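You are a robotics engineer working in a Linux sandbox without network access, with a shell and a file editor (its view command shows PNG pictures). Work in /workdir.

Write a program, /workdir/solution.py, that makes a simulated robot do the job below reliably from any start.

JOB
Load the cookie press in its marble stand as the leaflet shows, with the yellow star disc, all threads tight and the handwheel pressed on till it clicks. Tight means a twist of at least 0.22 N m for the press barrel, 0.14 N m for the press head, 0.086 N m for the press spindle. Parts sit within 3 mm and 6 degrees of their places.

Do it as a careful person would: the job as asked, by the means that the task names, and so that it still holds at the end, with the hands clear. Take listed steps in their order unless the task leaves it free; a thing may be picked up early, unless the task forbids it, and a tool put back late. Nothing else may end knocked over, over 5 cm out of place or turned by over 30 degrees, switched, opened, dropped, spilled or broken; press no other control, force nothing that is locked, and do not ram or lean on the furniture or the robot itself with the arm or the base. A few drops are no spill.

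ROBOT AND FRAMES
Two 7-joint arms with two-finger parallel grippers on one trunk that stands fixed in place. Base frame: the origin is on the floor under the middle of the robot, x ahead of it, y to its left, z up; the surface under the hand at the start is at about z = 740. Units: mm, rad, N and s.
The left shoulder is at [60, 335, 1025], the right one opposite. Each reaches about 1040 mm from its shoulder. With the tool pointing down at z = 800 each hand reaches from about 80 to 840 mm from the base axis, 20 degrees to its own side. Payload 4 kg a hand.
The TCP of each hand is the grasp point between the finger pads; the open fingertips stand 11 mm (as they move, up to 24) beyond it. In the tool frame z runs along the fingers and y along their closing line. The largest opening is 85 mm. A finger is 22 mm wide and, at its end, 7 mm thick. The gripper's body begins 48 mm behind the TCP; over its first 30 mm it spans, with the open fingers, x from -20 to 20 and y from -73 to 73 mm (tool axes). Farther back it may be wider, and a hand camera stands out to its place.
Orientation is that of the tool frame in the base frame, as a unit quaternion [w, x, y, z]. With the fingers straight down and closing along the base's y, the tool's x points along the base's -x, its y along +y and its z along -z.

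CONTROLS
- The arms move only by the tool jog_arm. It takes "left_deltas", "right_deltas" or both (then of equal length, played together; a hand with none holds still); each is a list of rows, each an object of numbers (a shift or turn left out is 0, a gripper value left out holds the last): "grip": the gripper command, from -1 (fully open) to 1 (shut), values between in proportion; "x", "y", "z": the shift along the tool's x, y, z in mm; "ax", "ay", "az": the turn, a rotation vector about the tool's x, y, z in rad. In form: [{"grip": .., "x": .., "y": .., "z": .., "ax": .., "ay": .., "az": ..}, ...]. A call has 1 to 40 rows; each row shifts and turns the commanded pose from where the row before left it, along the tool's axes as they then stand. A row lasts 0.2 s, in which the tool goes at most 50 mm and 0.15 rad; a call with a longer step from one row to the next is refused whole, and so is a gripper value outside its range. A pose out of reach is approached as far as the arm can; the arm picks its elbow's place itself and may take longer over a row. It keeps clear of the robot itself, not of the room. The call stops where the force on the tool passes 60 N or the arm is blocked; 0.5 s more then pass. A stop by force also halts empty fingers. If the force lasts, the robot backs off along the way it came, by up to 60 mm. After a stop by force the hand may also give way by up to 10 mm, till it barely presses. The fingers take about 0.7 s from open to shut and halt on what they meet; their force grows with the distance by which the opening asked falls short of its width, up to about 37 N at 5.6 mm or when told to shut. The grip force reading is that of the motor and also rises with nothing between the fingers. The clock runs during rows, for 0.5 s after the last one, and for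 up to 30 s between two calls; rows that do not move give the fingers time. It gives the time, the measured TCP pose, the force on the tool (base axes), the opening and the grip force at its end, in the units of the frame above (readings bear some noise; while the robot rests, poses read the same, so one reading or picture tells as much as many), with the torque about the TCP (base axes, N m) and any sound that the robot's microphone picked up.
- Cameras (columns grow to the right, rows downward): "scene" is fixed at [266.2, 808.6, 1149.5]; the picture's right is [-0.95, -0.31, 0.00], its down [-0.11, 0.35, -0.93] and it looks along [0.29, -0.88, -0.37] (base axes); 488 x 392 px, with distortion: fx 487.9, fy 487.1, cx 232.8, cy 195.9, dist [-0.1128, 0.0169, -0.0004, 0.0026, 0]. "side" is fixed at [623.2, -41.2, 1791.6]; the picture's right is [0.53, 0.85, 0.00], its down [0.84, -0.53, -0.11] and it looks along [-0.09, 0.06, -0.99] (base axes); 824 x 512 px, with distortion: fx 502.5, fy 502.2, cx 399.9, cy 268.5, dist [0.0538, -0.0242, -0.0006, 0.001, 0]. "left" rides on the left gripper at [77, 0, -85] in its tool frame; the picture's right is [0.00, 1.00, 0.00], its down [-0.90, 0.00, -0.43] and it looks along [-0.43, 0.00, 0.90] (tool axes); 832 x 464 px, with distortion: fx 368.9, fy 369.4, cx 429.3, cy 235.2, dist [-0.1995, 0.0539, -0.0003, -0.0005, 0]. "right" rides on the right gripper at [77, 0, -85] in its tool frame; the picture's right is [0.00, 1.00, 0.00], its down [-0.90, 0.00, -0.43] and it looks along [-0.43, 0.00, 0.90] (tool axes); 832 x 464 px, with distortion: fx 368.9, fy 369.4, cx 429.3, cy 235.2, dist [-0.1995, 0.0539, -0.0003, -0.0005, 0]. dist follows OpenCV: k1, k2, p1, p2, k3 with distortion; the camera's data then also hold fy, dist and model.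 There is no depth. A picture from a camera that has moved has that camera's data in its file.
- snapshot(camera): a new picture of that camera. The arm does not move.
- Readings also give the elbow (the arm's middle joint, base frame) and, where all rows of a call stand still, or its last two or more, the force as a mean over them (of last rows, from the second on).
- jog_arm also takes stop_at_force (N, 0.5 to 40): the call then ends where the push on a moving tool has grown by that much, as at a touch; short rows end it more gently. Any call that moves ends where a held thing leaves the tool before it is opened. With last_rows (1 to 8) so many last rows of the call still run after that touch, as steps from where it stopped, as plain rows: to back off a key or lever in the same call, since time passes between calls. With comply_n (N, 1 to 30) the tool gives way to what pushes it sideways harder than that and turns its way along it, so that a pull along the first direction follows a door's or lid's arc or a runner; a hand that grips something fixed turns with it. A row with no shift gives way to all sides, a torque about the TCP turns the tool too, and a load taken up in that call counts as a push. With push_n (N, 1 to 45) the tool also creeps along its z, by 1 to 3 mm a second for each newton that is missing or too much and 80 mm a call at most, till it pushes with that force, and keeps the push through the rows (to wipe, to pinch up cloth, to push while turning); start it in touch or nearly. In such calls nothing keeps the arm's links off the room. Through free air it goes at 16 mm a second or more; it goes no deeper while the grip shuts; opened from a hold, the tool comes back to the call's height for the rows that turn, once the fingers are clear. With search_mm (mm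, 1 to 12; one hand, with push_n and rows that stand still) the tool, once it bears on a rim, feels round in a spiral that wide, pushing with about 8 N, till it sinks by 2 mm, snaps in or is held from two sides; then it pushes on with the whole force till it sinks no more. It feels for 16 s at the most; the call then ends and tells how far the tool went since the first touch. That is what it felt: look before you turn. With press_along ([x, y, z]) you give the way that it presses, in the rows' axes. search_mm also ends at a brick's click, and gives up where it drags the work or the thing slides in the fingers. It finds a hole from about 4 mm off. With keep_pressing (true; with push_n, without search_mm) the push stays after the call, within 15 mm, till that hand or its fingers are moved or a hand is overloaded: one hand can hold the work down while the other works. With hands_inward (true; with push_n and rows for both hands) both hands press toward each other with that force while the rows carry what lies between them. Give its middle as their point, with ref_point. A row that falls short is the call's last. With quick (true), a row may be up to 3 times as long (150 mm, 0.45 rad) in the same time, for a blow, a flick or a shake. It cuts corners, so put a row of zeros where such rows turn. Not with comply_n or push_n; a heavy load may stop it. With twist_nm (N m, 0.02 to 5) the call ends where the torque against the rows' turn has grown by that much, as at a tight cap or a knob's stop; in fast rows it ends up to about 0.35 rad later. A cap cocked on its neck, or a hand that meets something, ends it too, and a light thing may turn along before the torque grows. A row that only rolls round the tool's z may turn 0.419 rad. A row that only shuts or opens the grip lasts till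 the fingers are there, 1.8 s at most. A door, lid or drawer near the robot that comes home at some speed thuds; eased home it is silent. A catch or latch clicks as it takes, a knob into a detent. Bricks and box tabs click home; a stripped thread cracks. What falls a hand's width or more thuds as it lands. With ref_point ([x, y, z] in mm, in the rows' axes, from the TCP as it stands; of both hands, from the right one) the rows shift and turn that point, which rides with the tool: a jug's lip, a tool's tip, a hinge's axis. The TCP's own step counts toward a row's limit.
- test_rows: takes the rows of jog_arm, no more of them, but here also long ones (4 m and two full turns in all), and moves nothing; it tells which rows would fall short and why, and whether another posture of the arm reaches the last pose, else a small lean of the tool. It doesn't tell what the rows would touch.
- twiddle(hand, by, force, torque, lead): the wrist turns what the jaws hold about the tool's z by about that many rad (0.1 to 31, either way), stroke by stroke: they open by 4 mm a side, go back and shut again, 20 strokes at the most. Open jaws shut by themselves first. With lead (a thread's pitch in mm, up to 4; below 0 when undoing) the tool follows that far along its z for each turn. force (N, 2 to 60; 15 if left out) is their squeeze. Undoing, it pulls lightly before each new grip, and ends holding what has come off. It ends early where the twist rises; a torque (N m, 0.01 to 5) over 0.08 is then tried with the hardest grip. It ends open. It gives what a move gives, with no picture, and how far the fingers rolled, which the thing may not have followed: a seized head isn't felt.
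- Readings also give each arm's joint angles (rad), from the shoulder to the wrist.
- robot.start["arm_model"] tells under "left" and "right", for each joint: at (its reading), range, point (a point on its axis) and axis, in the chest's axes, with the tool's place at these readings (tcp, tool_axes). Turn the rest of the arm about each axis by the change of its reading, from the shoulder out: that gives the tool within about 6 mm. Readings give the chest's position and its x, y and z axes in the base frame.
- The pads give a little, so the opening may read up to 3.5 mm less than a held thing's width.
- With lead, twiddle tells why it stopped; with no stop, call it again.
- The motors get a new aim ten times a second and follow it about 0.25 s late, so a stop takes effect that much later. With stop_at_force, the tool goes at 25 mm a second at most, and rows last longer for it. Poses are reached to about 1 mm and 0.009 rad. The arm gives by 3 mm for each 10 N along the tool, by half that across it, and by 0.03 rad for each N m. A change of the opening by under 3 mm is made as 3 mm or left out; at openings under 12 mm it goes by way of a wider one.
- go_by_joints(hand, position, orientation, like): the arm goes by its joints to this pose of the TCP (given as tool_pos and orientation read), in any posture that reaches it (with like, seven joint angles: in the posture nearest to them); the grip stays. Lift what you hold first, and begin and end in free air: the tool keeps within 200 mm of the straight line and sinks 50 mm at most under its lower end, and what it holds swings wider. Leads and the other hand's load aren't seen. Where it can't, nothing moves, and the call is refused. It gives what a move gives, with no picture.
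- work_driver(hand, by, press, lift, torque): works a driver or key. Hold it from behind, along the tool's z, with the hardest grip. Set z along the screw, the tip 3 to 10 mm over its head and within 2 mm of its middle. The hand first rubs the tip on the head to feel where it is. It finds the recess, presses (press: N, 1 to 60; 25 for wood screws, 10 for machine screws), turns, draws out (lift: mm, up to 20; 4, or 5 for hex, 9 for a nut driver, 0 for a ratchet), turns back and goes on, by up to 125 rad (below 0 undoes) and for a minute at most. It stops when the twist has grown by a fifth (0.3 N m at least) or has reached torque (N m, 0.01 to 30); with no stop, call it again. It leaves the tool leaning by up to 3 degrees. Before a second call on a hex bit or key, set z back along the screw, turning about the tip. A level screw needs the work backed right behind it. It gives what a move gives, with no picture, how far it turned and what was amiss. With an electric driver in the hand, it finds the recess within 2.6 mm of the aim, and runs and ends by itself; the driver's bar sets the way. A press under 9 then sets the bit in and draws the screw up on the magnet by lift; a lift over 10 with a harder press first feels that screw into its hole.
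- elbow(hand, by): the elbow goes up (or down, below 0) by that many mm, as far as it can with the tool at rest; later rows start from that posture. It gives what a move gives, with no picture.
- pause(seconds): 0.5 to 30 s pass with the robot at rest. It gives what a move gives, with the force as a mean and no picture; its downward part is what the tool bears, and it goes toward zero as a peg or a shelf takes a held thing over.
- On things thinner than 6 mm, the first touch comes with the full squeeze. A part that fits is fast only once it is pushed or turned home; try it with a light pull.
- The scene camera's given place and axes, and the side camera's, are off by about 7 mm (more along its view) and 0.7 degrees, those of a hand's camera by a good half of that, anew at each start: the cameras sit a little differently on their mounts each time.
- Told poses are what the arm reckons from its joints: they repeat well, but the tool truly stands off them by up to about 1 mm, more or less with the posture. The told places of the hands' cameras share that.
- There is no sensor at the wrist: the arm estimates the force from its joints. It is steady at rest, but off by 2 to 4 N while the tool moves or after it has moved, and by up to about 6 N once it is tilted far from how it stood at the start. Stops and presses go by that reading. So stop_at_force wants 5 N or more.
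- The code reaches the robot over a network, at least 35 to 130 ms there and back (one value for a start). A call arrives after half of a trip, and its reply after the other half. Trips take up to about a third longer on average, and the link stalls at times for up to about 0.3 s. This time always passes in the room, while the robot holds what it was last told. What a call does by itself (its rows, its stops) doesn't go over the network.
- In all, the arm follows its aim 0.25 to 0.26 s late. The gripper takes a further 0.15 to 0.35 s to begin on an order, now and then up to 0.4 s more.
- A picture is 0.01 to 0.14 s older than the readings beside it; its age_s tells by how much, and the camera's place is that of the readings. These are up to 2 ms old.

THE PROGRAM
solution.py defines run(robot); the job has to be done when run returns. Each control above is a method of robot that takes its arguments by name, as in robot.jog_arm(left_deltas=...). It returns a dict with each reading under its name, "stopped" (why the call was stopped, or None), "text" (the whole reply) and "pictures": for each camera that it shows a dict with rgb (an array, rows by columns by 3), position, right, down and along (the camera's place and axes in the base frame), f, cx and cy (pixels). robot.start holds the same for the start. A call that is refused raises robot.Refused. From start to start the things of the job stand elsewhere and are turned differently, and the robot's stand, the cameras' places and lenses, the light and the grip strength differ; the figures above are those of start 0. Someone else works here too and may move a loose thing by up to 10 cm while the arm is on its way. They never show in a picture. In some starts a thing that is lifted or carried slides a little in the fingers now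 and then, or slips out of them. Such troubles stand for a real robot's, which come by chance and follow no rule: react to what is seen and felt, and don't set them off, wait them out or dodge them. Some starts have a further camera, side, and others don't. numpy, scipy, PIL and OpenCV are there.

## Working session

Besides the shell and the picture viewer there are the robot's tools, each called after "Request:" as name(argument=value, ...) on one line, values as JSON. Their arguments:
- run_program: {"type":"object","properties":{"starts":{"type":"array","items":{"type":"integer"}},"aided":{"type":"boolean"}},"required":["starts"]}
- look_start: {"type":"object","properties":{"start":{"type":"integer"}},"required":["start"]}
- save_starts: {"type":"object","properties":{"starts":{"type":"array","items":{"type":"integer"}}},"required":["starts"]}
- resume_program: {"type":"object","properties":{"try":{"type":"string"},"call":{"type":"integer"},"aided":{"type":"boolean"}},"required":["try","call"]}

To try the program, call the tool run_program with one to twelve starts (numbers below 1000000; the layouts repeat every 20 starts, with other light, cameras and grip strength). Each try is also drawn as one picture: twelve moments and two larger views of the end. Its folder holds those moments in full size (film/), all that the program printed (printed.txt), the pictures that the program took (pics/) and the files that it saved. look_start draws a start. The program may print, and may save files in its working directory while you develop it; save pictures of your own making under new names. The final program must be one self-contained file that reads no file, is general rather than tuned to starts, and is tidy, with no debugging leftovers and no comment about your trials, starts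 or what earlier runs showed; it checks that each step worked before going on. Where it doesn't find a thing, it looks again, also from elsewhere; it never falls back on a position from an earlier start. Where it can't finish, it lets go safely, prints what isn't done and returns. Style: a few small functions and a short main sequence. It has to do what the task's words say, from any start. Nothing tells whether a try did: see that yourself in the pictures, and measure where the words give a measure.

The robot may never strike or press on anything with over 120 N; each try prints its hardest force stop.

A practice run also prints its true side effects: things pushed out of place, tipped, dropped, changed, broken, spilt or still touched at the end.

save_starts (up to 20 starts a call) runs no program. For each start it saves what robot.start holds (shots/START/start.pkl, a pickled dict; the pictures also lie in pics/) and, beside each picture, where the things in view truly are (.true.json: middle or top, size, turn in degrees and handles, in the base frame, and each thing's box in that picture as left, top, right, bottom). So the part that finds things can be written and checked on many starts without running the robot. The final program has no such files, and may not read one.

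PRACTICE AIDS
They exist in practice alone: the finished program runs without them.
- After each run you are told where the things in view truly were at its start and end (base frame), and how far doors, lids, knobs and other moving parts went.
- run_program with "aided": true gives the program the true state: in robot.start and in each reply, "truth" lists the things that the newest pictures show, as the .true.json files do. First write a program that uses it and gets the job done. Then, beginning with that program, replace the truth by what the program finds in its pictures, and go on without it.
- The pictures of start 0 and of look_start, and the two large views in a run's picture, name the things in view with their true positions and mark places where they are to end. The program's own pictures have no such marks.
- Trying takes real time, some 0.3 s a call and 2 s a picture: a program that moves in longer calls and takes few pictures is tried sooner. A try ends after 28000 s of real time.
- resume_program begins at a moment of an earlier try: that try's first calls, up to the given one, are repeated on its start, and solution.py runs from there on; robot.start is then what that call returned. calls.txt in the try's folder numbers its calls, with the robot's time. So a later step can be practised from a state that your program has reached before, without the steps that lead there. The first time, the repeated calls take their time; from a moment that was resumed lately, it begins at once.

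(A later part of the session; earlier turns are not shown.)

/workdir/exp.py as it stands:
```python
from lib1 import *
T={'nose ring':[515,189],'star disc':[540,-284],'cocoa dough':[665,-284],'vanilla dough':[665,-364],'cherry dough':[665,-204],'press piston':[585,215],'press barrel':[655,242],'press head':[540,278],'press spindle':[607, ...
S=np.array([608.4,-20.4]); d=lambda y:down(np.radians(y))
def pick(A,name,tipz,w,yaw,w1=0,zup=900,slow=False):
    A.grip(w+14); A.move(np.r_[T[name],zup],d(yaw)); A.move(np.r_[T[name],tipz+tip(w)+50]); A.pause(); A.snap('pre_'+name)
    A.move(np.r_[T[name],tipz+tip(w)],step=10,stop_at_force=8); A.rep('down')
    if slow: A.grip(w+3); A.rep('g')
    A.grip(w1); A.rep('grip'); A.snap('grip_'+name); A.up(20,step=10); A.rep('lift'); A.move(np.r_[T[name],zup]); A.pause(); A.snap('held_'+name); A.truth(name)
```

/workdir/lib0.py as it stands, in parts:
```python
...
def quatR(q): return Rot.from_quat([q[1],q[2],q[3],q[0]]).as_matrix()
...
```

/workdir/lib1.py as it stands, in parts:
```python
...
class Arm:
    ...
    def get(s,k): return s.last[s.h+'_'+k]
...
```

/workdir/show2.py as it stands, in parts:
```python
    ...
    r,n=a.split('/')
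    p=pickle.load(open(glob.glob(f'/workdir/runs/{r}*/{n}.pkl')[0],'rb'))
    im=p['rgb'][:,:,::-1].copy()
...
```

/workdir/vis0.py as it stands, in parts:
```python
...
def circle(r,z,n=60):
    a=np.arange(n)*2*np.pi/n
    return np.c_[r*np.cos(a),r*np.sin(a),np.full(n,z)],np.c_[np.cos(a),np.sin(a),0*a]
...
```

View /workdir/tmp/a.png

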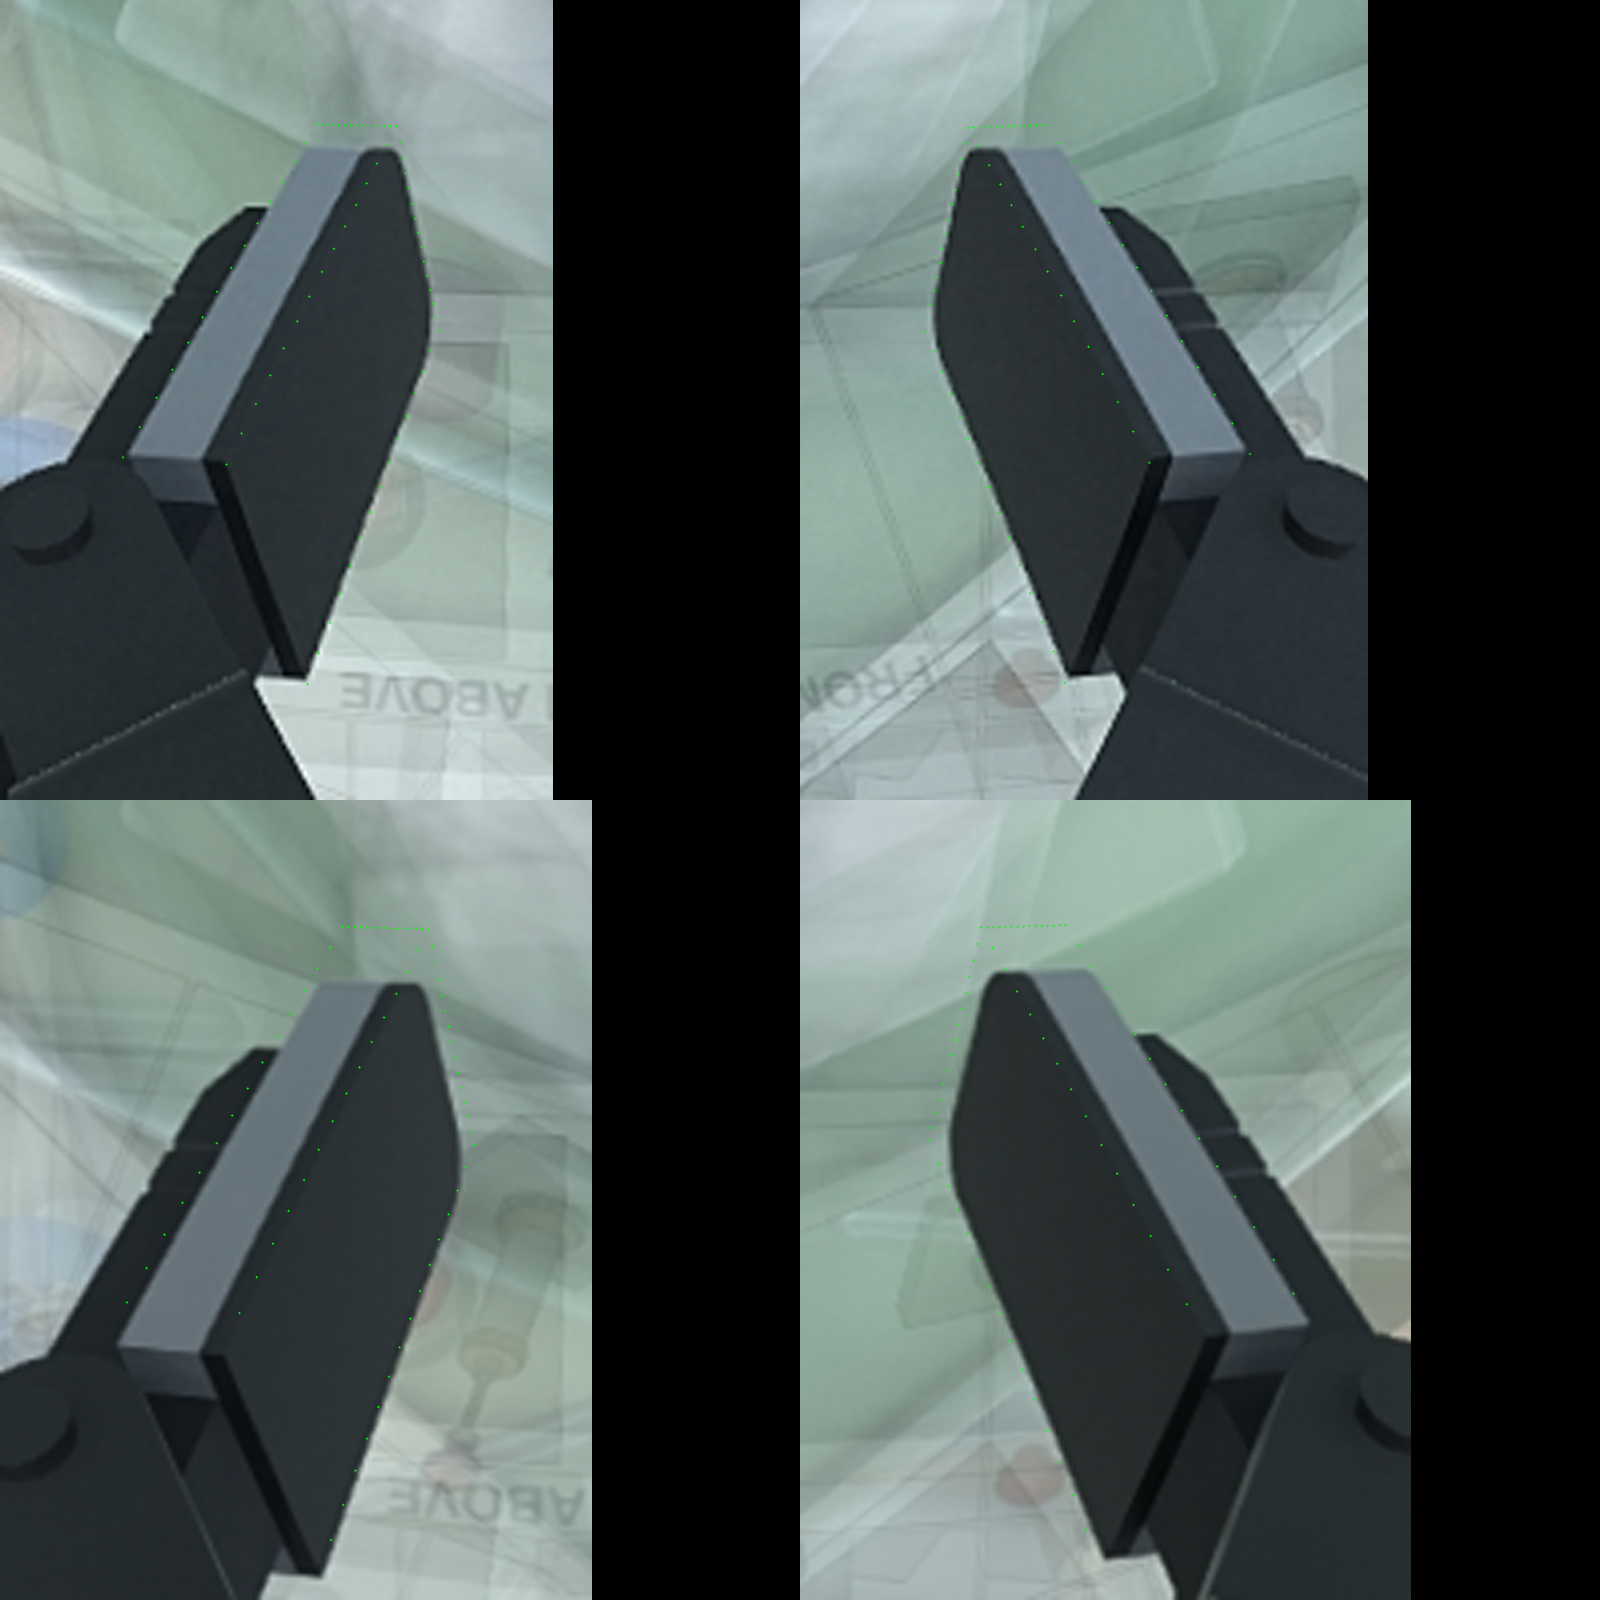

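```bash
cd /workdir && cat > vis.py <<'E'
import itertools
from collections import namedtuple

import cv2
import numpy as np
from scipy.ndimage import map_coordinates
from scipy.optimize import least_squares
from scipy.spatial.transform import Rotation

# ---------------------------------------------------------------- poses (4 x 4, mm)

def frame(x=0.0, y=0.0, z=0.0, ax=0.0, ay=0.0, az=0.0):
    """The pose with this shift and this rotation vector."""
    pose = np.eye(4)
    pose[:3, :3] = Rotation.from_rotvec([ax, ay, az]).as_matrix()
    pose[:3, 3] = x, y, z
    return pose


def between(a, b):
    """Shift and rotation vector that lead from pose a to pose b, in a's axes."""
    step = inv(a) @ b
    return np.r_[step[:3, 3], Rotation.from_matrix(step[:3, :3]).as_rotvec()]


def apply(pose, points):
    return points @ np.swapaxes(pose[..., :3, :3], -1, -2) + pose[..., None, :3, 3]

inv = np.linalg.inv
rad = np.radians
MOUNT = frame(77, 0, -85, ay=rad(-25.44)) @ frame(az=np.pi / 2)

Shape = namedtuple('Shape', 'outer bore hexagon', defaults=((), None))


def finger_tip(opening):
    return np.sqrt(57.15 ** 2 - (opening / 2 - 5) ** 2) - 32.2


class View:
    """A hand camera's picture, with the poses of tool and camera."""

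    def __init__(self, picture, tool_pos, opening, mount):
        self.lens, self.opening = picture, opening
        told = Rotation.from_matrix(np.array([picture[k] for k in ('right', 'down', 'along')]).T)
        self.tool = frame(*tool_pos, *(told * Rotation.from_matrix(MOUNT[:3, :3].T)).as_rotvec())
        self.camera = self.tool @ mount
        self.rgb = cv2.GaussianBlur(picture['rgb'].astype(np.float32), (0, 0), 0.8)
        self.hsv = cv2.cvtColor(cv2.GaussianBlur(self.rgb, (0, 0), 1.5), cv2.COLOR_RGB2HSV)
        gx, gy = np.gradient(self.rgb, axis=1), np.gradient(self.rgb, axis=0)
        xx, yy, xy = (gx * gx).sum(2), (gy * gy).sum(2), (gx * gy).sum(2)
        self.noise = np.sqrt(np.median(xx + yy))
        field = np.dstack([xx - yy, 2 * xy]) / (xx + yy + (2.5 * self.noise) ** 2)[..., None]
        self.field = cv2.GaussianBlur(field.astype(np.float32), (0, 0), 0.8)

    def pixels(self, points, camera=None):
        seen = apply(inv(self.camera if camera is None else camera), points)
        depth = np.maximum(seen[..., 2], 1e-3)
        x, y = np.clip(seen[..., 0] / depth, -2, 2), np.clip(seen[..., 1] / depth, -2, 2)
        k1, k2, p1, p2, k3 = self.lens['dist']
        r2 = x * x + y * y
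        gain = 1 + r2 * (k1 + r2 * (k2 + r2 * k3))
        u = x * gain + 2 * p1 * x * y + p2 * (r2 + 2 * x * x)
        v = y * gain + 2 * p2 * x * y + p1 * (r2 + 2 * y * y)
        return np.stack([self.lens['f'] * u + self.lens['cx'], self.lens['fy'] * v + self.lens['cy']], -1)

    def within(self, uv):
        return ((uv > 3) & (uv < np.array(self.rgb.shape[1::-1]) - 4)).all(-1)

    def read(self, image, uv):
        index = np.clip(np.rint(uv).astype(int), 0, np.array(image.shape[1::-1]) - 1)
        return image[index[..., 1], index[..., 0]]

    def normals(self, edges, pose):
        """Pixels of edge points and the directions across the edges there."""
        uv = self.pixels(apply(pose, edges[:, :3]))
        along = self.pixels(apply(pose, edges[:, :3] + 0.1 * edges[:, 3:])) - uv
        return uv, along[..., ::-1] * [1, -1] / (np.linalg.norm(along, axis=-1, keepdims=True) + 1e-9)

    def agreement(self, edges, poses):
        uv, n = self.normals(edges, poses)
        field = self.read(self.field, uv)
        return (field[..., 0] * (n[..., 0] ** 2 - n[..., 1] ** 2) + field[..., 1] * 2 * n[..., 0] * n[..., 1]).mean(-1)

    def snap(self, edges, pose, reach):
        uv, n = self.normals(edges, pose)
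        steps = np.arange(-reach - 1, reach + 1.1, 0.5)
        line = uv[:, None] + n[:, None] * steps[:, None]
        at = np.stack([line + side * n[:, None, ::-1] * [1, -1] for side in (-1, 0, 1)])
        profile = np.stack([map_coordinates(self.rgb[..., c], [at[..., 1], at[..., 0]], order=1, mode='nearest').mean(0)
                            for c in range(3)], -1)
        slope = np.linalg.norm(profile[:, 2:] - profile[:, :-2], axis=-1)
        a, b, c = slope[:, :-2], slope[:, 1:-1], slope[:, 2:]
        weight = np.where((b >= a) & (b > c), b ** 2 / (b ** 2 + (3 * self.noise) ** 2), 0)
        row, best = np.arange(len(uv)), np.argmax(weight * np.exp(-0.5 * (steps[2:-2] / reach) ** 2), 1)
        a, b, c = a[row, best], b[row, best], c[row, best]
        offset = steps[best + 2] + np.clip(0.25 * (a - c) / np.minimum(a - 2 * b + c, -1e-6), -0.25, 0.25)
        return uv + n * offset[:, None], n, weight[row, best]


def segment(a, b, spacing=2.0):
    a, b = np.array(a, float), np.array(b, float)
    length = np.linalg.norm(b - a)
    count = max(int(length / spacing), 1)
    return [np.r_[a + (b - a) * (i + 0.5) / count, (b - a) / length] for i in range(count)]


def polar(r, angle, z):
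    return r * np.cos(angle), r * np.sin(angle), z


def contours(profile, hexagon, eye):
    edges = []
    corners = rad(np.arange(30, 391, 60))
    for r, z in profile:
        if hexagon:
            for a, b in zip(corners, corners[1:]):
                edges += segment(polar(r / 0.866, a, z), polar(r / 0.866, b, z))
        elif r:
            edges += [np.r_[polar(r, a, z), -np.sin(a), np.cos(a), 0] for a in np.linspace(0, 2 * np.pi, int(3 * r) + 6)[1:]]
    for (r, z0), (r1, z1) in zip(profile, profile[1:]):
        if r == r1 > 0:
            spread = np.arccos(min(r / np.hypot(*eye[:2]), 1))
            sides = corners[1:] if hexagon else np.arctan2(eye[1], eye[0]) + np.array([-spread, spread])
            r = r / 0.866 if hexagon else r
            edges += [e for a in sides for e in segment(polar(r, a, z0), polar(r, a, z1), 3)]
    return edges


def inside(shape, points, margin=0.1):
    x, y, z = np.moveaxis(points, -1, 0)
    round_, flats = np.hypot(x, y), np.maximum(abs(x), 0.5 * abs(x) + 0.866 * abs(y))
    radii, heights = np.array(shape.outer).T
    solid = (flats if shape.hexagon == 'outer' else round_) < np.interp(z, heights, radii, -9, -9) - margin
    if shape.bore:
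        radii, heights = np.array(shape.bore).T
        solid &= (flats if shape.hexagon == 'bore' else round_) > np.interp(z, heights, radii, -9, -9) + margin
    return solid


def outline(view, shape, pose, others=()):
    """The edge points of a shape, in its own frame, that the camera can see."""
    eye = (inv(pose) @ view.camera)[:3, 3]
    edges = np.array(contours(shape.outer, shape.hexagon == 'outer', eye) + contours(shape.bore, shape.hexagon == 'bore', eye))
    points = apply(pose, edges[:, :3])
    rays = points[:, None] + (view.camera[:3, 3] - points)[:, None] * (np.linspace(0.05, 0.9, 70) ** 2)[:, None]
    hidden = inside(shape, apply(inv(pose), rays))
    for other, place in others:
        hidden |= inside(other, apply(inv(place), rays), -1)
    x, y, z = np.moveaxis(apply(inv(view.tool), rays), -1, 0)
    up, out = finger_tip(view.opening) - z, abs(y) - view.opening / 2
    hidden |= (abs(x) < 13) & (up > -1) & (out > -0.7) & (out < 9 + up)
    return edges[~hidden.any(1) & view.within(view.pixels(points))]
E
cat > dv.py <<'E'
import pickle,glob,json,cv2,numpy as np
np.set_printoptions(precision=2,suppress=True,linewidth=200)
def start(s): return pickle.load(open(f'/workdir/shots/{s}/start.pkl','rb'))
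def truth(s):
    T={}
    for f in glob.glob(f'/workdir/shots/{s}/pics/*.true.json'):
        for t in json.load(open(f))['things']: T[t['name']]=t
    return T
def load(a):
    r,n=a.split('/'); return pickle.load(open(glob.glob(f'/workdir/runs/{r}*/{n}.pkl')[0],'rb'))
def draw(v,uv,uv2=None,sc=4,pad=14,txt=None,box=None):
    B=uv if box is None else box
    x0,y0=np.maximum(B.min(0)-pad,0).astype(int); x1,y1=(B.max(0)+pad).astype(int)
    im=v.lens['rgb'][:,:,::-1].astype(float); im=np.clip(255*(im/np.percentile(im,99.5))**.8,0,255).astype(np.uint8)[y0:y1,x0:x1]
    if im.size==0: return np.zeros((10,10,3),np.uint8)
    if sc is None or sc>30: sc=(sc or 480)/max(im.shape[:2])
    im=cv2.resize(im,None,fx=sc,fy=sc,interpolation=cv2.INTER_CUBIC)
    for U,c in((uv,(0,255,0)),(uv2,(255,0,255))):
        if U is not None:
            for u in U: cv2.circle(im,tuple(np.round((u-[x0,y0]+.5)*sc-.5).astype(int)),1,c,-1)
    if txt: cv2.putText(im,txt,(3,16),0,.55,(0,255,255),2)
    return im
def tile(ims,name,cols=4,size=480):
    out=[]
    for im in ims:
        f=size/max(im.shape[:2])
        if abs(f-1)>.02: im=cv2.resize(im,None,fx=f,fy=f,interpolation=cv2.INTER_AREA)
        o=np.zeros((size,size,3),np.uint8); im=im[:size,:size]; o[:im.shape[0],:im.shape[1]]=im; out.append(o)
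    while len(out)%cols: out.append(out[0]*0)
    cv2.imwrite('/workdir/tmp/'+name+'.png',np.vstack([np.hstack(out[i:i+cols]) for i in range(0,len(out),cols)]))
E
cat > t_fing.py <<'E'
from vis import *; from dv import *
from lib0 import quatR
print(MOUNT)
def fedges(q):
    bi,bo,base,cz,base2=q; E=[]
    for s in(-1,1):
        E+=segment((-6,s*42.5,11),(5,s*42.5,11),1)+segment((-11,s*42.5,-24),(-11,s*42.5,5),1.5)
        E+=segment((11,s*(42.5+bi),-24),(11,s*(42.5+bi),4),1.5)+segment((11,s*(42.5+bo),-24),(11,s*(42.5+bo),4),1.5)
        E+=segment((11,s*44.5,base),(11,s*48.5,base),.5)+segment((10,s*43.5,cz),(10,s*48,cz),.5)+segment((-11,s*43,base2),(-11,s*45,base2),.5)
    return np.array(E)
V=[]
for s in range(20):
    S=start(s)
    for h in('left','right'):
        p=S['pictures'][h]; v=View(p,S[h+'_tool_pos'],85,MOUNT); v.tag=f'{s}{h[0]}'; V.append(v)
        if s<4: print(s,h,between(v.tool,frame(*S[h+'_tool_pos'],*Rotation.from_matrix(quatR(S[h+'_orientation'])).as_rotvec()))[3:]*57.3,apply(inv(v.tool),np.array([p['position']])),p['f'],p['cx'],S[h+'_opening'])
q=np.array([1.3,6.5,-26.3,9.3,-26.3]); E=fedges(q)
for v in V:
    g=np.array(list(itertools.product(np.arange(-9,9.1,.7),np.arange(-7,7.1,.7),np.arange(-9,9.1,.7))))
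    P=np.tile(np.eye(4),(len(g),1,1)); P[:,:3,3]=g
    sc=v.agreement(E[::2],v.tool@P); v.x=np.r_[g[sc.argmax()],0,0,0]; v.sc=sc.max()
sig=np.array([4,4,4,.008,.008,.008])
for reach in(3,2,2,1.5,1.5):
    E=fedges(q); O=[]
    for v in V:
        e,n,w=v.snap(E,v.tool@frame(*v.x),reach); O.append((e,n,w))
        r=least_squares(lambda x:np.r_[((v.pixels(apply(v.tool@frame(*x),E[:,:3]))-e)*n).sum(1)*w,.3*x/sig],v.x,loss='cauchy',f_scale=.5,x_scale=sig); v.x=r.x; v.res=r.fun[:-6]
    def res(z):
        E=fedges(z[:5]); return np.concatenate([np.r_[((v.pixels(apply(v.tool@frame(*(v.x+z[5:])),E[:,:3]))-e)*n).sum(1)*w,.3*(v.x+z[5:])/sig] for v,(e,n,w) in zip(V,O)])
    z=least_squares(res,np.r_[q,np.zeros(6)],loss='cauchy',f_scale=.5,x_scale='jac').x; q=z[:5]
    for v in V: v.x=v.x+z[5:]
    print(q,z[5:8],z[8:]*57.3)
M=np.array([between(MOUNT,inv(frame(*v.x))@MOUNT) for v in V])*[1,1,1,57.3,57.3,57.3]
for v,m in zip(V,M): print(v.tag,'%.2f'%v.sc,m,'%.2f'%np.median(abs(v.res)))
print(M.mean(0),M.std(0))
print(np.array([v.res for v in V]).mean(0))
tile([draw(v,v.pixels(apply(v.tool@frame(*v.x),E[:len(E)//2,:3])),sc=480,txt=v.tag) for v in V[:8]],'a')
E
python3 t_fing.py
```

```text
[[  0.    -0.9   -0.43  77.  ]
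 [  1.     0.     0.     0.  ]
 [  0.    -0.43   0.9  -85.  ]
 [  0.     0.     0.     1.  ]]
0 left [ 0.01  0.   -0.01] [[ 75.9    0.39 -83.7 ]] 368.9 429.3 85.0
0 right [-0.02  0.01 -0.01] [[ 77.75  -0.8  -84.96]] 368.9 429.3 85.0
1 left [-0.04  0.16 -0.04] [[ 77.36  -0.11 -84.02]] 368.9 429.3 85.2
1 right [-0.02  0.15  0.04] [[ 75.74   1.14 -85.15]] 368.9 429.3 85.2
2 left [-0.06  0.04 -0.02] [[ 76.14  -0.21 -83.95]] 368.9 429.3 85.1
2 right [ 0.01 -0.02 -0.  ] [[ 77.82  -0.44 -84.88]] 368.9 429.3 85.1
3 left [ 0.08  0.04 -0.02] [[ 77.64  -0.37 -83.65]] 368.9 429.3 85.1
3 right [0.06 0.01 0.01] [[ 75.69   1.2  -85.01]] 368.9 429.3 85.1
[  1.4    6.46 -26.49   8.86 -26.29] [0.02 0.   0.18] [-0.    0.06  0.  ]
[  1.4    6.45 -26.51   8.83 -26.28] [0.   0.   0.01] [-0.  0.  0.]
[  1.4    6.45 -26.51   8.82 -26.28] [0. 0. 0.] [0. 0. 0.]
[  1.4    6.45 -26.51   8.82 -26.28] [ 0. -0. -0.] [-0.  0. -0.]
[  1.4    6.45 -26.5    8.81 -26.28] [0. 0. 0.] [0. 0. 0.]
0l 0.75 [ 1.33  1.5  -5.8  -0.18  0.12  0.39] 0.09
0r 0.81 [-1.18 -3.54  3.95 -0.4   0.19  0.32] 0.08
1l 0.86 [ 2.95  2.17  9.57 -0.13  0.3  -0.01] 0.13
1r 0.81 [-5.81  0.89 -0.71  0.02  0.08  0.11] 0.06
2l 0.78 [-1.    0.97 -1.75 -0.12  0.36  0.22] 0.09
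2r 0.79 [-2.11 -2.87  6.36 -0.04  0.75  0.19] 0.08
3l 0.77 [-1.89  1.22  3.57  0.02  0.57 -0.13] 0.05
3r 0.84 [-1.17 -1.53 -1.23 -0.09  0.06 -0.11] 0.06
4l 0.86 [ 0.95  3.05  1.71  0.1   0.25 -0.12] 0.05
4r 0.82 [ 1.76  3.7   1.07 -0.34 -0.03  0.64] 0.10
5l 0.77 [ 2.46 -3.85  0.07 -0.3   0.3  -0.1 ] 0.08
5r 0.90 [-5.07 -0.22  1.59 -0.17 -0.17 -0.05] 0.14
6l 0.80 [ 0.38 -0.28  0.17 -0.12  0.07  0.07] 0.06
6r 0.88 [-0.04  1.12  2.19 -0.05  0.06 -0.01] 0.07
7l 0.77 [-4.69  2.02  5.42 -0.04 -0.7  -0.05] 0.08
7r 0.86 [-3.94 -1.38  1.45 -0.46  0.43 -0.17] 0.07
8l 0.78 [ 1.89  1.54  1.67 -0.25 -0.14 -0.11] 0.07
8r 0.79 [-0.53  2.59 -8.85 -0.32  0.17 -0.  ] 0.05
9l 0.69 [ 2.65  1.45  1.22 -0.03 -0.18 -0.05] 0.07
9r 0.71 [-2.36  1.81  3.28  0.35  0.34  0.31] 0.08
10l 0.58 [-1.56  0.36 12.09  0.09  0.19 -0.4 ] 0.07
10r 0.80 [-2.89  1.91 -0.67 -0.55 -0.02 -0.46] 0.06
11l 0.78 [-1.87  2.3   1.83  0.04 -0.01 -0.04] 0.05
11r 0.81 [-3.5  -1.32  1.51  0.13  0.27 -0.09] 0.09
12l 0.83 [-0.56  2.22  0.29 -0.06 -0.24 -0.08] 0.08
12r 0.86 [-0.85  3.29 -0.15 -0.26  0.18 -0.05] 0.05
13l 0.78 [-1.46 -1.88 -0.91 -0.43 -0.21 -0.11] 0.06
13r 0.74 [-0.86 -0.27  4.6  -0.15  0.17  0.24] 0.05
14l 0.88 [ 4.26  4.12  2.25  0.19  0.18 -0.24] 0.05
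14r 0.84 [ 2.1  -1.33  3.33  0.08 -0.01  0.21] 0.08
15l 0.83 [-0.72  0.35 -0.96 -0.13  0.21 -0.07] 0.20
15r 0.81 [ 0.89  1.83  0.33 -0.18 -0.03  0.2 ] 0.07
16l 0.86 [-3.12  1.93 -0.51 -0.16 -0.02 -0.3 ] 0.08
16r 0.85 [-2.17 -0.14 -1.09 -0.01 -0.02 -0.15] 0.06
17l 0.69 [-0.54  1.79  8.75 -0.16  0.05  0.64] 0.06
17r 0.86 [ 2.14 -1.37  9.37  0.06  0.23  0.  ] 0.06
18l 0.87 [-0.67 -1.4  -0.71 -0.14  0.27 -0.27] 0.04
18r 0.80 [-2.29  1.07 -4.34 -0.31  0.05 -0.02] 0.08
19l 0.76 [ 4.41  1.33  1.02 -0.22 -0.31  0.34] 0.08
19r 0.86 [-1.66 -3.74 -2.04 -0.07  0.42  0.12] 0.06
[-0.66  0.53  1.47 -0.12  0.1   0.02] [2.4  2.01 3.97 0.18 0.25 0.24]
[-0.02 -0.05 -0.04 -0.04 -0.02  0.01  0.01 -0.    0.04  0.03 -0.01  0.12  0.05  0.05  0.03  0.01  0.01 -0.02  0.03 -0.    0.01 -0.02 -0.04 -0.02 -0.03 -0.05 -0.01 -0.05 -0.05 -0.06  0.04  0.03  0.04
  0.03  0.02  0.01  0.02  0.02 -0.02 -0.   -0.   -0.02 -0.01 -0.02 -0.03 -0.02 -0.03 -0.04  0.04  0.03  0.    0.   -0.    0.04 -0.06 -0.01 -0.06 -0.06 -0.06 -0.07 -0.05 -0.09  0.27  0.11  0.18  0.16
  0.03  0.02  0.04  0.01  0.03  0.05  0.04 -0.08 -0.1  -0.19 -0.16 -0.05  0.06  0.1   0.08  0.05  0.07  0.09  0.06  0.02  0.01 -0.01 -0.02 -0.01 -0.02 -0.02 -0.   -0.01 -0.03 -0.04 -0.04 -0.02 -0.05
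 -0.02 -0.04 -0.02 -0.04 -0.01 -0.01  0.01  0.01  0.01  0.   -0.04 -0.01  0.03  0.    0.02  0.03  0.03  0.01 -0.01 -0.02 -0.02 -0.   -0.01  0.   -0.01 -0.01 -0.01  0.02  0.01 -0.   -0.01  0.01  0.02
  0.    0.02  0.03  0.    0.    0.02  0.03  0.04  0.03  0.04  0.03  0.06  0.07  0.06  0.09  0.08  0.09 -0.28 -0.05 -0.13 -0.11  0.01  0.04  0.03  0.    0.   -0.02 -0.02  0.16  0.07  0.18  0.27  0.06
 -0.12 -0.14 -0.13 -0.13 -0.13  0.01  0.03  0.02  0.07]
```

```bash
cd /workdir && python3 - <<'E'
s=open('vis.py').read()
s=s.replace('''    """The pose with this shift and this rotation vector."""
    pose = np.eye(4)
    pose[:3, :3] = Rotation.from_rotvec([ax, ay, az]).as_matrix()
    pose[:3, 3] = x, y, z
    return pose
''','''    """The pose (or poses) with this shift and this rotation vector."""
    values = np.stack(np.broadcast_arrays(x, y, z, ax, ay, az), -1)
    pose = np.zeros(values.shape[:-1] + (4, 4))
    pose[..., :3, :3] = Rotation.from_rotvec(values[..., 3:]).as_matrix()
    pose[..., :3, 3], pose[..., 3, 3] = values[..., :3], 1
    return pose
''')
s+='''

def shifted(pose, pivot, move):
    return pivot @ frame(*np.transpose(move)) @ inv(pivot) @ pose


def search(view, edges, pose, pivot, span):
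    """The move about the pivot, on a grid within the span, that lays the edges best on the picture."""
    uv, n = view.normals(edges, pose)
    nudges = np.diag([0.1] * 3 + [0.002] * 3)
    speeds = [np.percentile(abs(((view.pixels(apply(shifted(pose, pivot, d), edges[:, :3])) - uv) * n).sum(1)), 80)
              / d.sum() for d in nudges]
    counts = np.rint(np.multiply(span, speeds) / 2).astype(int)
    grid = np.array(list(itertools.product(*[np.linspace(-s, s, 2 * k + 1) if k else [0] for s, k in zip(span, counts)])))
    few = edges[::len(edges) // 100 + 1]
    scores = np.concatenate([view.agreement(few, shifted(pose, pivot, part))
                             for part in np.array_split(grid, len(grid) // 2000 + 1)])
    return grid[np.argmax(scores)]


def settle(views, edges, poses, pivots, span, move, reach):
    """Refine a move so that the edges fall on those in the pictures."""
    found = [v.snap(edges, shifted(p, q, move), reach) for v, p, q in zip(views, poses, pivots)]
    scale = np.maximum(span, 1e-6)

    def misfit(x):
        errors = [((v.pixels(apply(shifted(p, q, x * scale), edges[:, :3])) - uv) * n).sum(1) * weight
                  for v, p, q, (uv, n, weight) in zip(views, poses, pivots, found)]
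        return np.concatenate(errors + [x])
    return least_squares(misfit, move / scale, loss='soft_l1', f_scale=0.3, max_nfev=12).x * scale


def match(view, shape, pose, span, pivot=None, others=()):
    """The pose of a shape near the given one, and how well the picture bears it out (0 to 1)."""
    pivot = pose if pivot is None else pivot
    move = None
    for reach in (None, 2.5, 1.5, 1.5):
        edges = outline(view, shape, pose if move is None else shifted(pose, pivot, move), others)
        if len(edges) < 25:
            return pose, 0.0
        move = (search(view, edges, pose, pivot, span) if move is None
                else settle([view], edges, [pose], [pivot], span, move, reach))
    pose = shifted(pose, pivot, move)
    return pose, view.agreement(edges, pose)


def pad_edges():
    edges = []
    for side in (-1, 1):
        for a, b, spacing in (((-6, 0, 11), (5, 0, 11), 1), ((-11, 0, -24), (-11, 0, 5), 1.5),
                              ((11, 1.4, -24), (11, 1.4, 4), 1.5), ((11, 6.45, -24), (11, 6.45, 4), 1.5),
                              ((11, 2, -26.5), (11, 6, -26.5), 0.5), ((10, 1, 8.8), (10, 5, 8.8), 0.5)):
            edges += segment(*[(x, side * (42.5 + y), z) for x, y, z in (a, b)], spacing)
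    return np.array(edges)


def calibrate(views):
    """The camera's true mount, from the wide open finger pads in pictures made with the told mount."""
    edges, tools, cameras = pad_edges(), [v.tool for v in views], [v.camera for v in views]
    move = search(views[0], edges, tools[0], cameras[0], (9, 9, 16, 0, 0, 0))
    for reach in (3, 2, 1.5, 1.5):
        move = settle(views, edges, tools, cameras, (12, 12, 16, .02, .02, .02), move, reach)
    return MOUNT @ inv(frame(*move)), views[0].agreement(edges, shifted(tools[0], cameras[0], move))
'''
open('vis.py','w').write(s)
E
cat > shapes.py <<'E'
from vis import *
SH=dict(
 socket=Shape([(38,0),(38,10)],[(27.1,0),(27.1,10)],'bore'),
 ring=Shape([(26.5,0),(26.5,24)],[(17,0),(17,8),(23,8),(23,24)],'outer'),
 disc=Shape([(22,0),(22,4)]),
 barrel=Shape([(22.5,0),(22.5,115)],[(19.5,0),(19.5,115)]),
 dough=Shape([(18,0),(18,24),(16,26)]),
 piston=Shape([(18.5,0),(18.5,18),(8,18),(8,36)]),
 head=Shape([(27,0),(27,12),(25,14),(11,14),(11,26)],[(6,0),(6,26)]),
 spindle=Shape([(5,0),(5,68),(12,68),(12,82),(5,82),(5,94)]),
 wheel=Shape([(10,0),(10,12),(23,12),(23,23),(0,29)]),
)
E
cat > t_shape.py <<'E'
from vis import *; from dv import *; from shapes import SH
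import time
def V(a,m=MOUNT):
    p=load(a); return View(p,p['pose'][0],p.get('opening',85),m)
M={}
for h in('left','right'):
    vs=[V(f'004/cal_{h}{i}') for i in range(8)]
    for k in([0],[1],[2],[3],[4,5],[6,7],range(8)):
        t=time.time(); m,sc=calibrate([vs[i] for i in k]); print(h,between(MOUNT,m)*[1,1,1,57.3,57.3,57.3],'%.2f %.2fs'%(sc,time.time()-t))
    M[h]=m
pickle.dump(M,open('tmp/mount2.pkl','wb'))
for h in M:
    for i in range(8):
        v=V(f'004/cal_{h}{i}',M[h]); p,sc=match(v,SH['socket'],frame(608,-20,762),(8,8,5,0,0,.3)); print(h,i,v.tool[:3,3],between(np.eye(4),p)*[1,1,1,57.3,57.3,57.3],'%.2f'%sc)
E
python3 t_shape.py
```

```text
left [-0.93  1.2  -1.84  0.03  0.33  0.22] 0.85 0.21s
left [-0.88  1.14 -1.82 -0.01  0.3   0.24] 0.86 0.20s
left [-0.91  1.17 -1.81  0.    0.32  0.23] 0.86 0.20s
left [-1.1   0.99 -1.77 -0.11  0.39  0.18] 0.81 0.22s
left [-0.99  1.24 -1.85  0.06  0.35  0.21] 0.87 0.22s
left [-0.99  1.15 -1.8  -0.01  0.34  0.21] 0.86 0.23s
left [-0.97  1.18 -1.82  0.02  0.34  0.22] 0.85 0.36s
right [-2.25 -2.75  6.34  0.04  0.8   0.15] 0.90 0.19s
right [-2.   -2.81  6.34  0.01  0.71  0.22] 0.91 0.18s
right [-1.93 -2.9   6.36 -0.05  0.69  0.23] 0.91 0.17s
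right [-2.31 -3.01  6.41 -0.15  0.84  0.14] 0.90 0.19s
right [-2.19 -2.76  6.34  0.03  0.78  0.17] 0.90 0.20s
right [-2.22 -2.8   6.34  0.01  0.81  0.17] 0.91 0.18s
right [-2.17 -2.81  6.35 -0.    0.78  0.18] 0.90 0.31s
left 0 [614.4 -20.  836.1] [608.7  -20.4  762.08  -0.    -0.    -2.14] 0.74
left 1 [608.2 -24.5 835.6] [608.28 -20.62 761.88  -0.     0.    -2.22] 0.73
left 2 [608.2 -24.5 835.5] [608.32 -20.61 761.88   0.     0.    -2.15] 0.73
left 3 [611.2 -15.4 835.3] [608.45 -19.94 761.8   -0.    -0.    -2.07] 0.70
left 4 [584.6 -32.7 906. ] [608.65 -20.27 761.61  -0.     0.    -2.06] 0.75
left 5 [586.5 -20.1 832.4] [608.9  -20.22 762.02  -0.     0.    -2.17] 0.73
left 6 [591.4  -5.8 832.6] [608.67 -20.61 761.91  -0.     0.    -2.34] 0.69
left 7 [625.6 -17.6 849.2] [608.39 -20.5  761.69  -0.     0.    -2.06] 0.68
right 0 [614.  -20.3 835.9] [607.76 -19.3  760.86  -0.     0.    -1.86] 0.80
right 1 [611.5 -15.  836.1] [608.17 -19.03 761.5    0.    -0.    -2.06] 0.79
right 2 [610.9 -15.4 836.2] [608.39 -19.34 761.41   0.    -0.    -2.11] 0.78
right 3 [611.8 -25.3 836.1] [608.31 -19.94 761.55  -0.    -0.    -2.06] 0.78
right 4 [583.3  -6.4 905.2] [608.34 -19.79 761.1   -0.     0.    -2.26] 0.80
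right 5 [586.8 -20.7 833.2] [608.75 -18.79 762.29   0.    -0.    -2.04] 0.79
right 6 [591.5 -33.6 832.2] [609.05 -18.65 762.66   0.    -0.    -2.01] 0.75
right 7 [629.3 -21.1 849.9] [607.47 -20.35 760.27  -0.     0.    -1.99] 0.73
```

```bash
cd /workdir && cat > t_shape2.py <<'E'
from vis import *; from dv import *; from shapes import SH
import time,sys
from exp import T
M=pickle.load(open('tmp/mount2.pkl','rb'))
def V(a,h):
    p=load(a); return View(p,p['pose'][0],p.get('opening',85),M[h])
L=[('ring','005','nose ring','left',744),('disc','006','star disc','right',756),('barrel','006','press barrel','left',744),('dough','007','cocoa dough','right',744),('dough','007','vanilla dough','right',744),('piston','007','press piston','left',744),('head','007','press head','left',744),('spindle','007','press spindle','left',744),('wheel','008','press handwheel','left',744)]
ims=[]
for sh,r,n,h,z in L:
    if len(sys.argv)>1 and sh not in sys.argv: continue
    S=SH[sh]; hx=.55*bool(S.hexagon)
    for k in('pre','held'):
        v=V(f'{r}/{k}_{n}',h); t=time.time()
        if k=='pre':
            p,sc=match(v,S,frame(*T[n],z),(8,8,2,0,0,hx)); out=between(np.eye(4),p)-np.r_[T[n],z,0,0,0]
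            g=inv(V(f'{r}/grip_{n}',h).tool)@p
        else:
            p,sc=match(v,S,v.tool@g,(4,1,4,.01,.06,hx/20),pivot=v.tool); out=between(v.tool,p@inv(g)); print('   in tool',(inv(v.tool)@p)[:3,3])
        print(n,k,out*[1,1,1,57.3,57.3,57.3],'%.2f %.2fs'%(sc,time.time()-t))
        ims.append(draw(v,v.pixels(apply(p,outline(v,S,p)[:,:3])),sc=620,txt=n))
tile(ims,'a',cols=3 if len(sys.argv)>1 else 6,size=620)
E
python3 t_shape2.py; python3 t_shape2.py ring piston head >/dev/null; cp tmp/a.png tmp/b.png;  python3 t_shape2.py barrel spindle wheel >/dev/null
```

```text
nose ring pre [ 0.89 -0.43 -0.39 -0.    0.   -9.13] 0.54 0.25s
   in tool [-0.49 -0.   33.66]
nose ring held [ 0.22  0.66 -0.33  0.01  0.3  -0.13] 0.44 0.07s
star disc pre [ 0.43  0.91 -1.97  0.    0.    0.  ] 0.93 0.08s
   in tool [-1.37  0.04 22.61]
star disc held [-0.21 -1.42 -0.46 -0.   -0.1  -0.  ] 0.88 0.05s
press barrel pre [ 2.34 -0.23 -4.36 -0.    0.    0.  ] 0.66 0.10s
   in tool [ -2.89   0.28 109.84]
press barrel held [-0.04 -0.34 -1.32 -0.09  0.12 -0.  ] 0.52 0.10s
cocoa dough pre [ 1.4   1.44 -3.69  0.   -0.   -0.  ] 0.74 0.09s
   in tool [-4.93  0.72 43.95]
cocoa dough held [-2.57 -1.25  1.99 -0.02 -0.41 -0.  ] 0.59 0.04s
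vanilla dough pre [ 1.94  1.23 -4.06 -0.   -0.    0.  ] 0.79 0.10s
   in tool [-5.65  0.1  44.29]
vanilla dough held [-3.03 -1.08  2.46 -0.03 -0.79 -0.  ] 0.59 0.06s
press piston pre [ 1.61  0.02 -1.69 -0.    0.    0.  ] 0.74 0.10s
   in tool [-3.38 -0.04 48.59]
press piston held [ 0.23  0.64 -1.14  0.05 -0.95  0.  ] 0.64 0.04s
press head pre [ 1.18 -0.13 -1.1   0.   -0.   -0.  ] 0.67 0.10s
   in tool [-2.04 -0.01 22.66]
press head held [ 0.05  0.66 -0.72 -0.08 -0.58  0.  ] 0.61 0.06s
press spindle pre [0.69 0.06 1.53 0.   0.   0.  ] 0.41 0.08s
   in tool [-6.51 -0.07 93.53]
press spindle held [-1.18 -0.69  2.72  0.04 -3.72  0.  ] 0.36 0.06s
press handwheel pre [ 0.38  0.28  1.66 -0.   -0.   -0.  ] 0.81 0.09s
   in tool [-1.28  0.02 30.54]
press handwheel held [-0.06 -1.8  -0.19 -0.15 -0.25  0.  ] 0.76 0.05s
```

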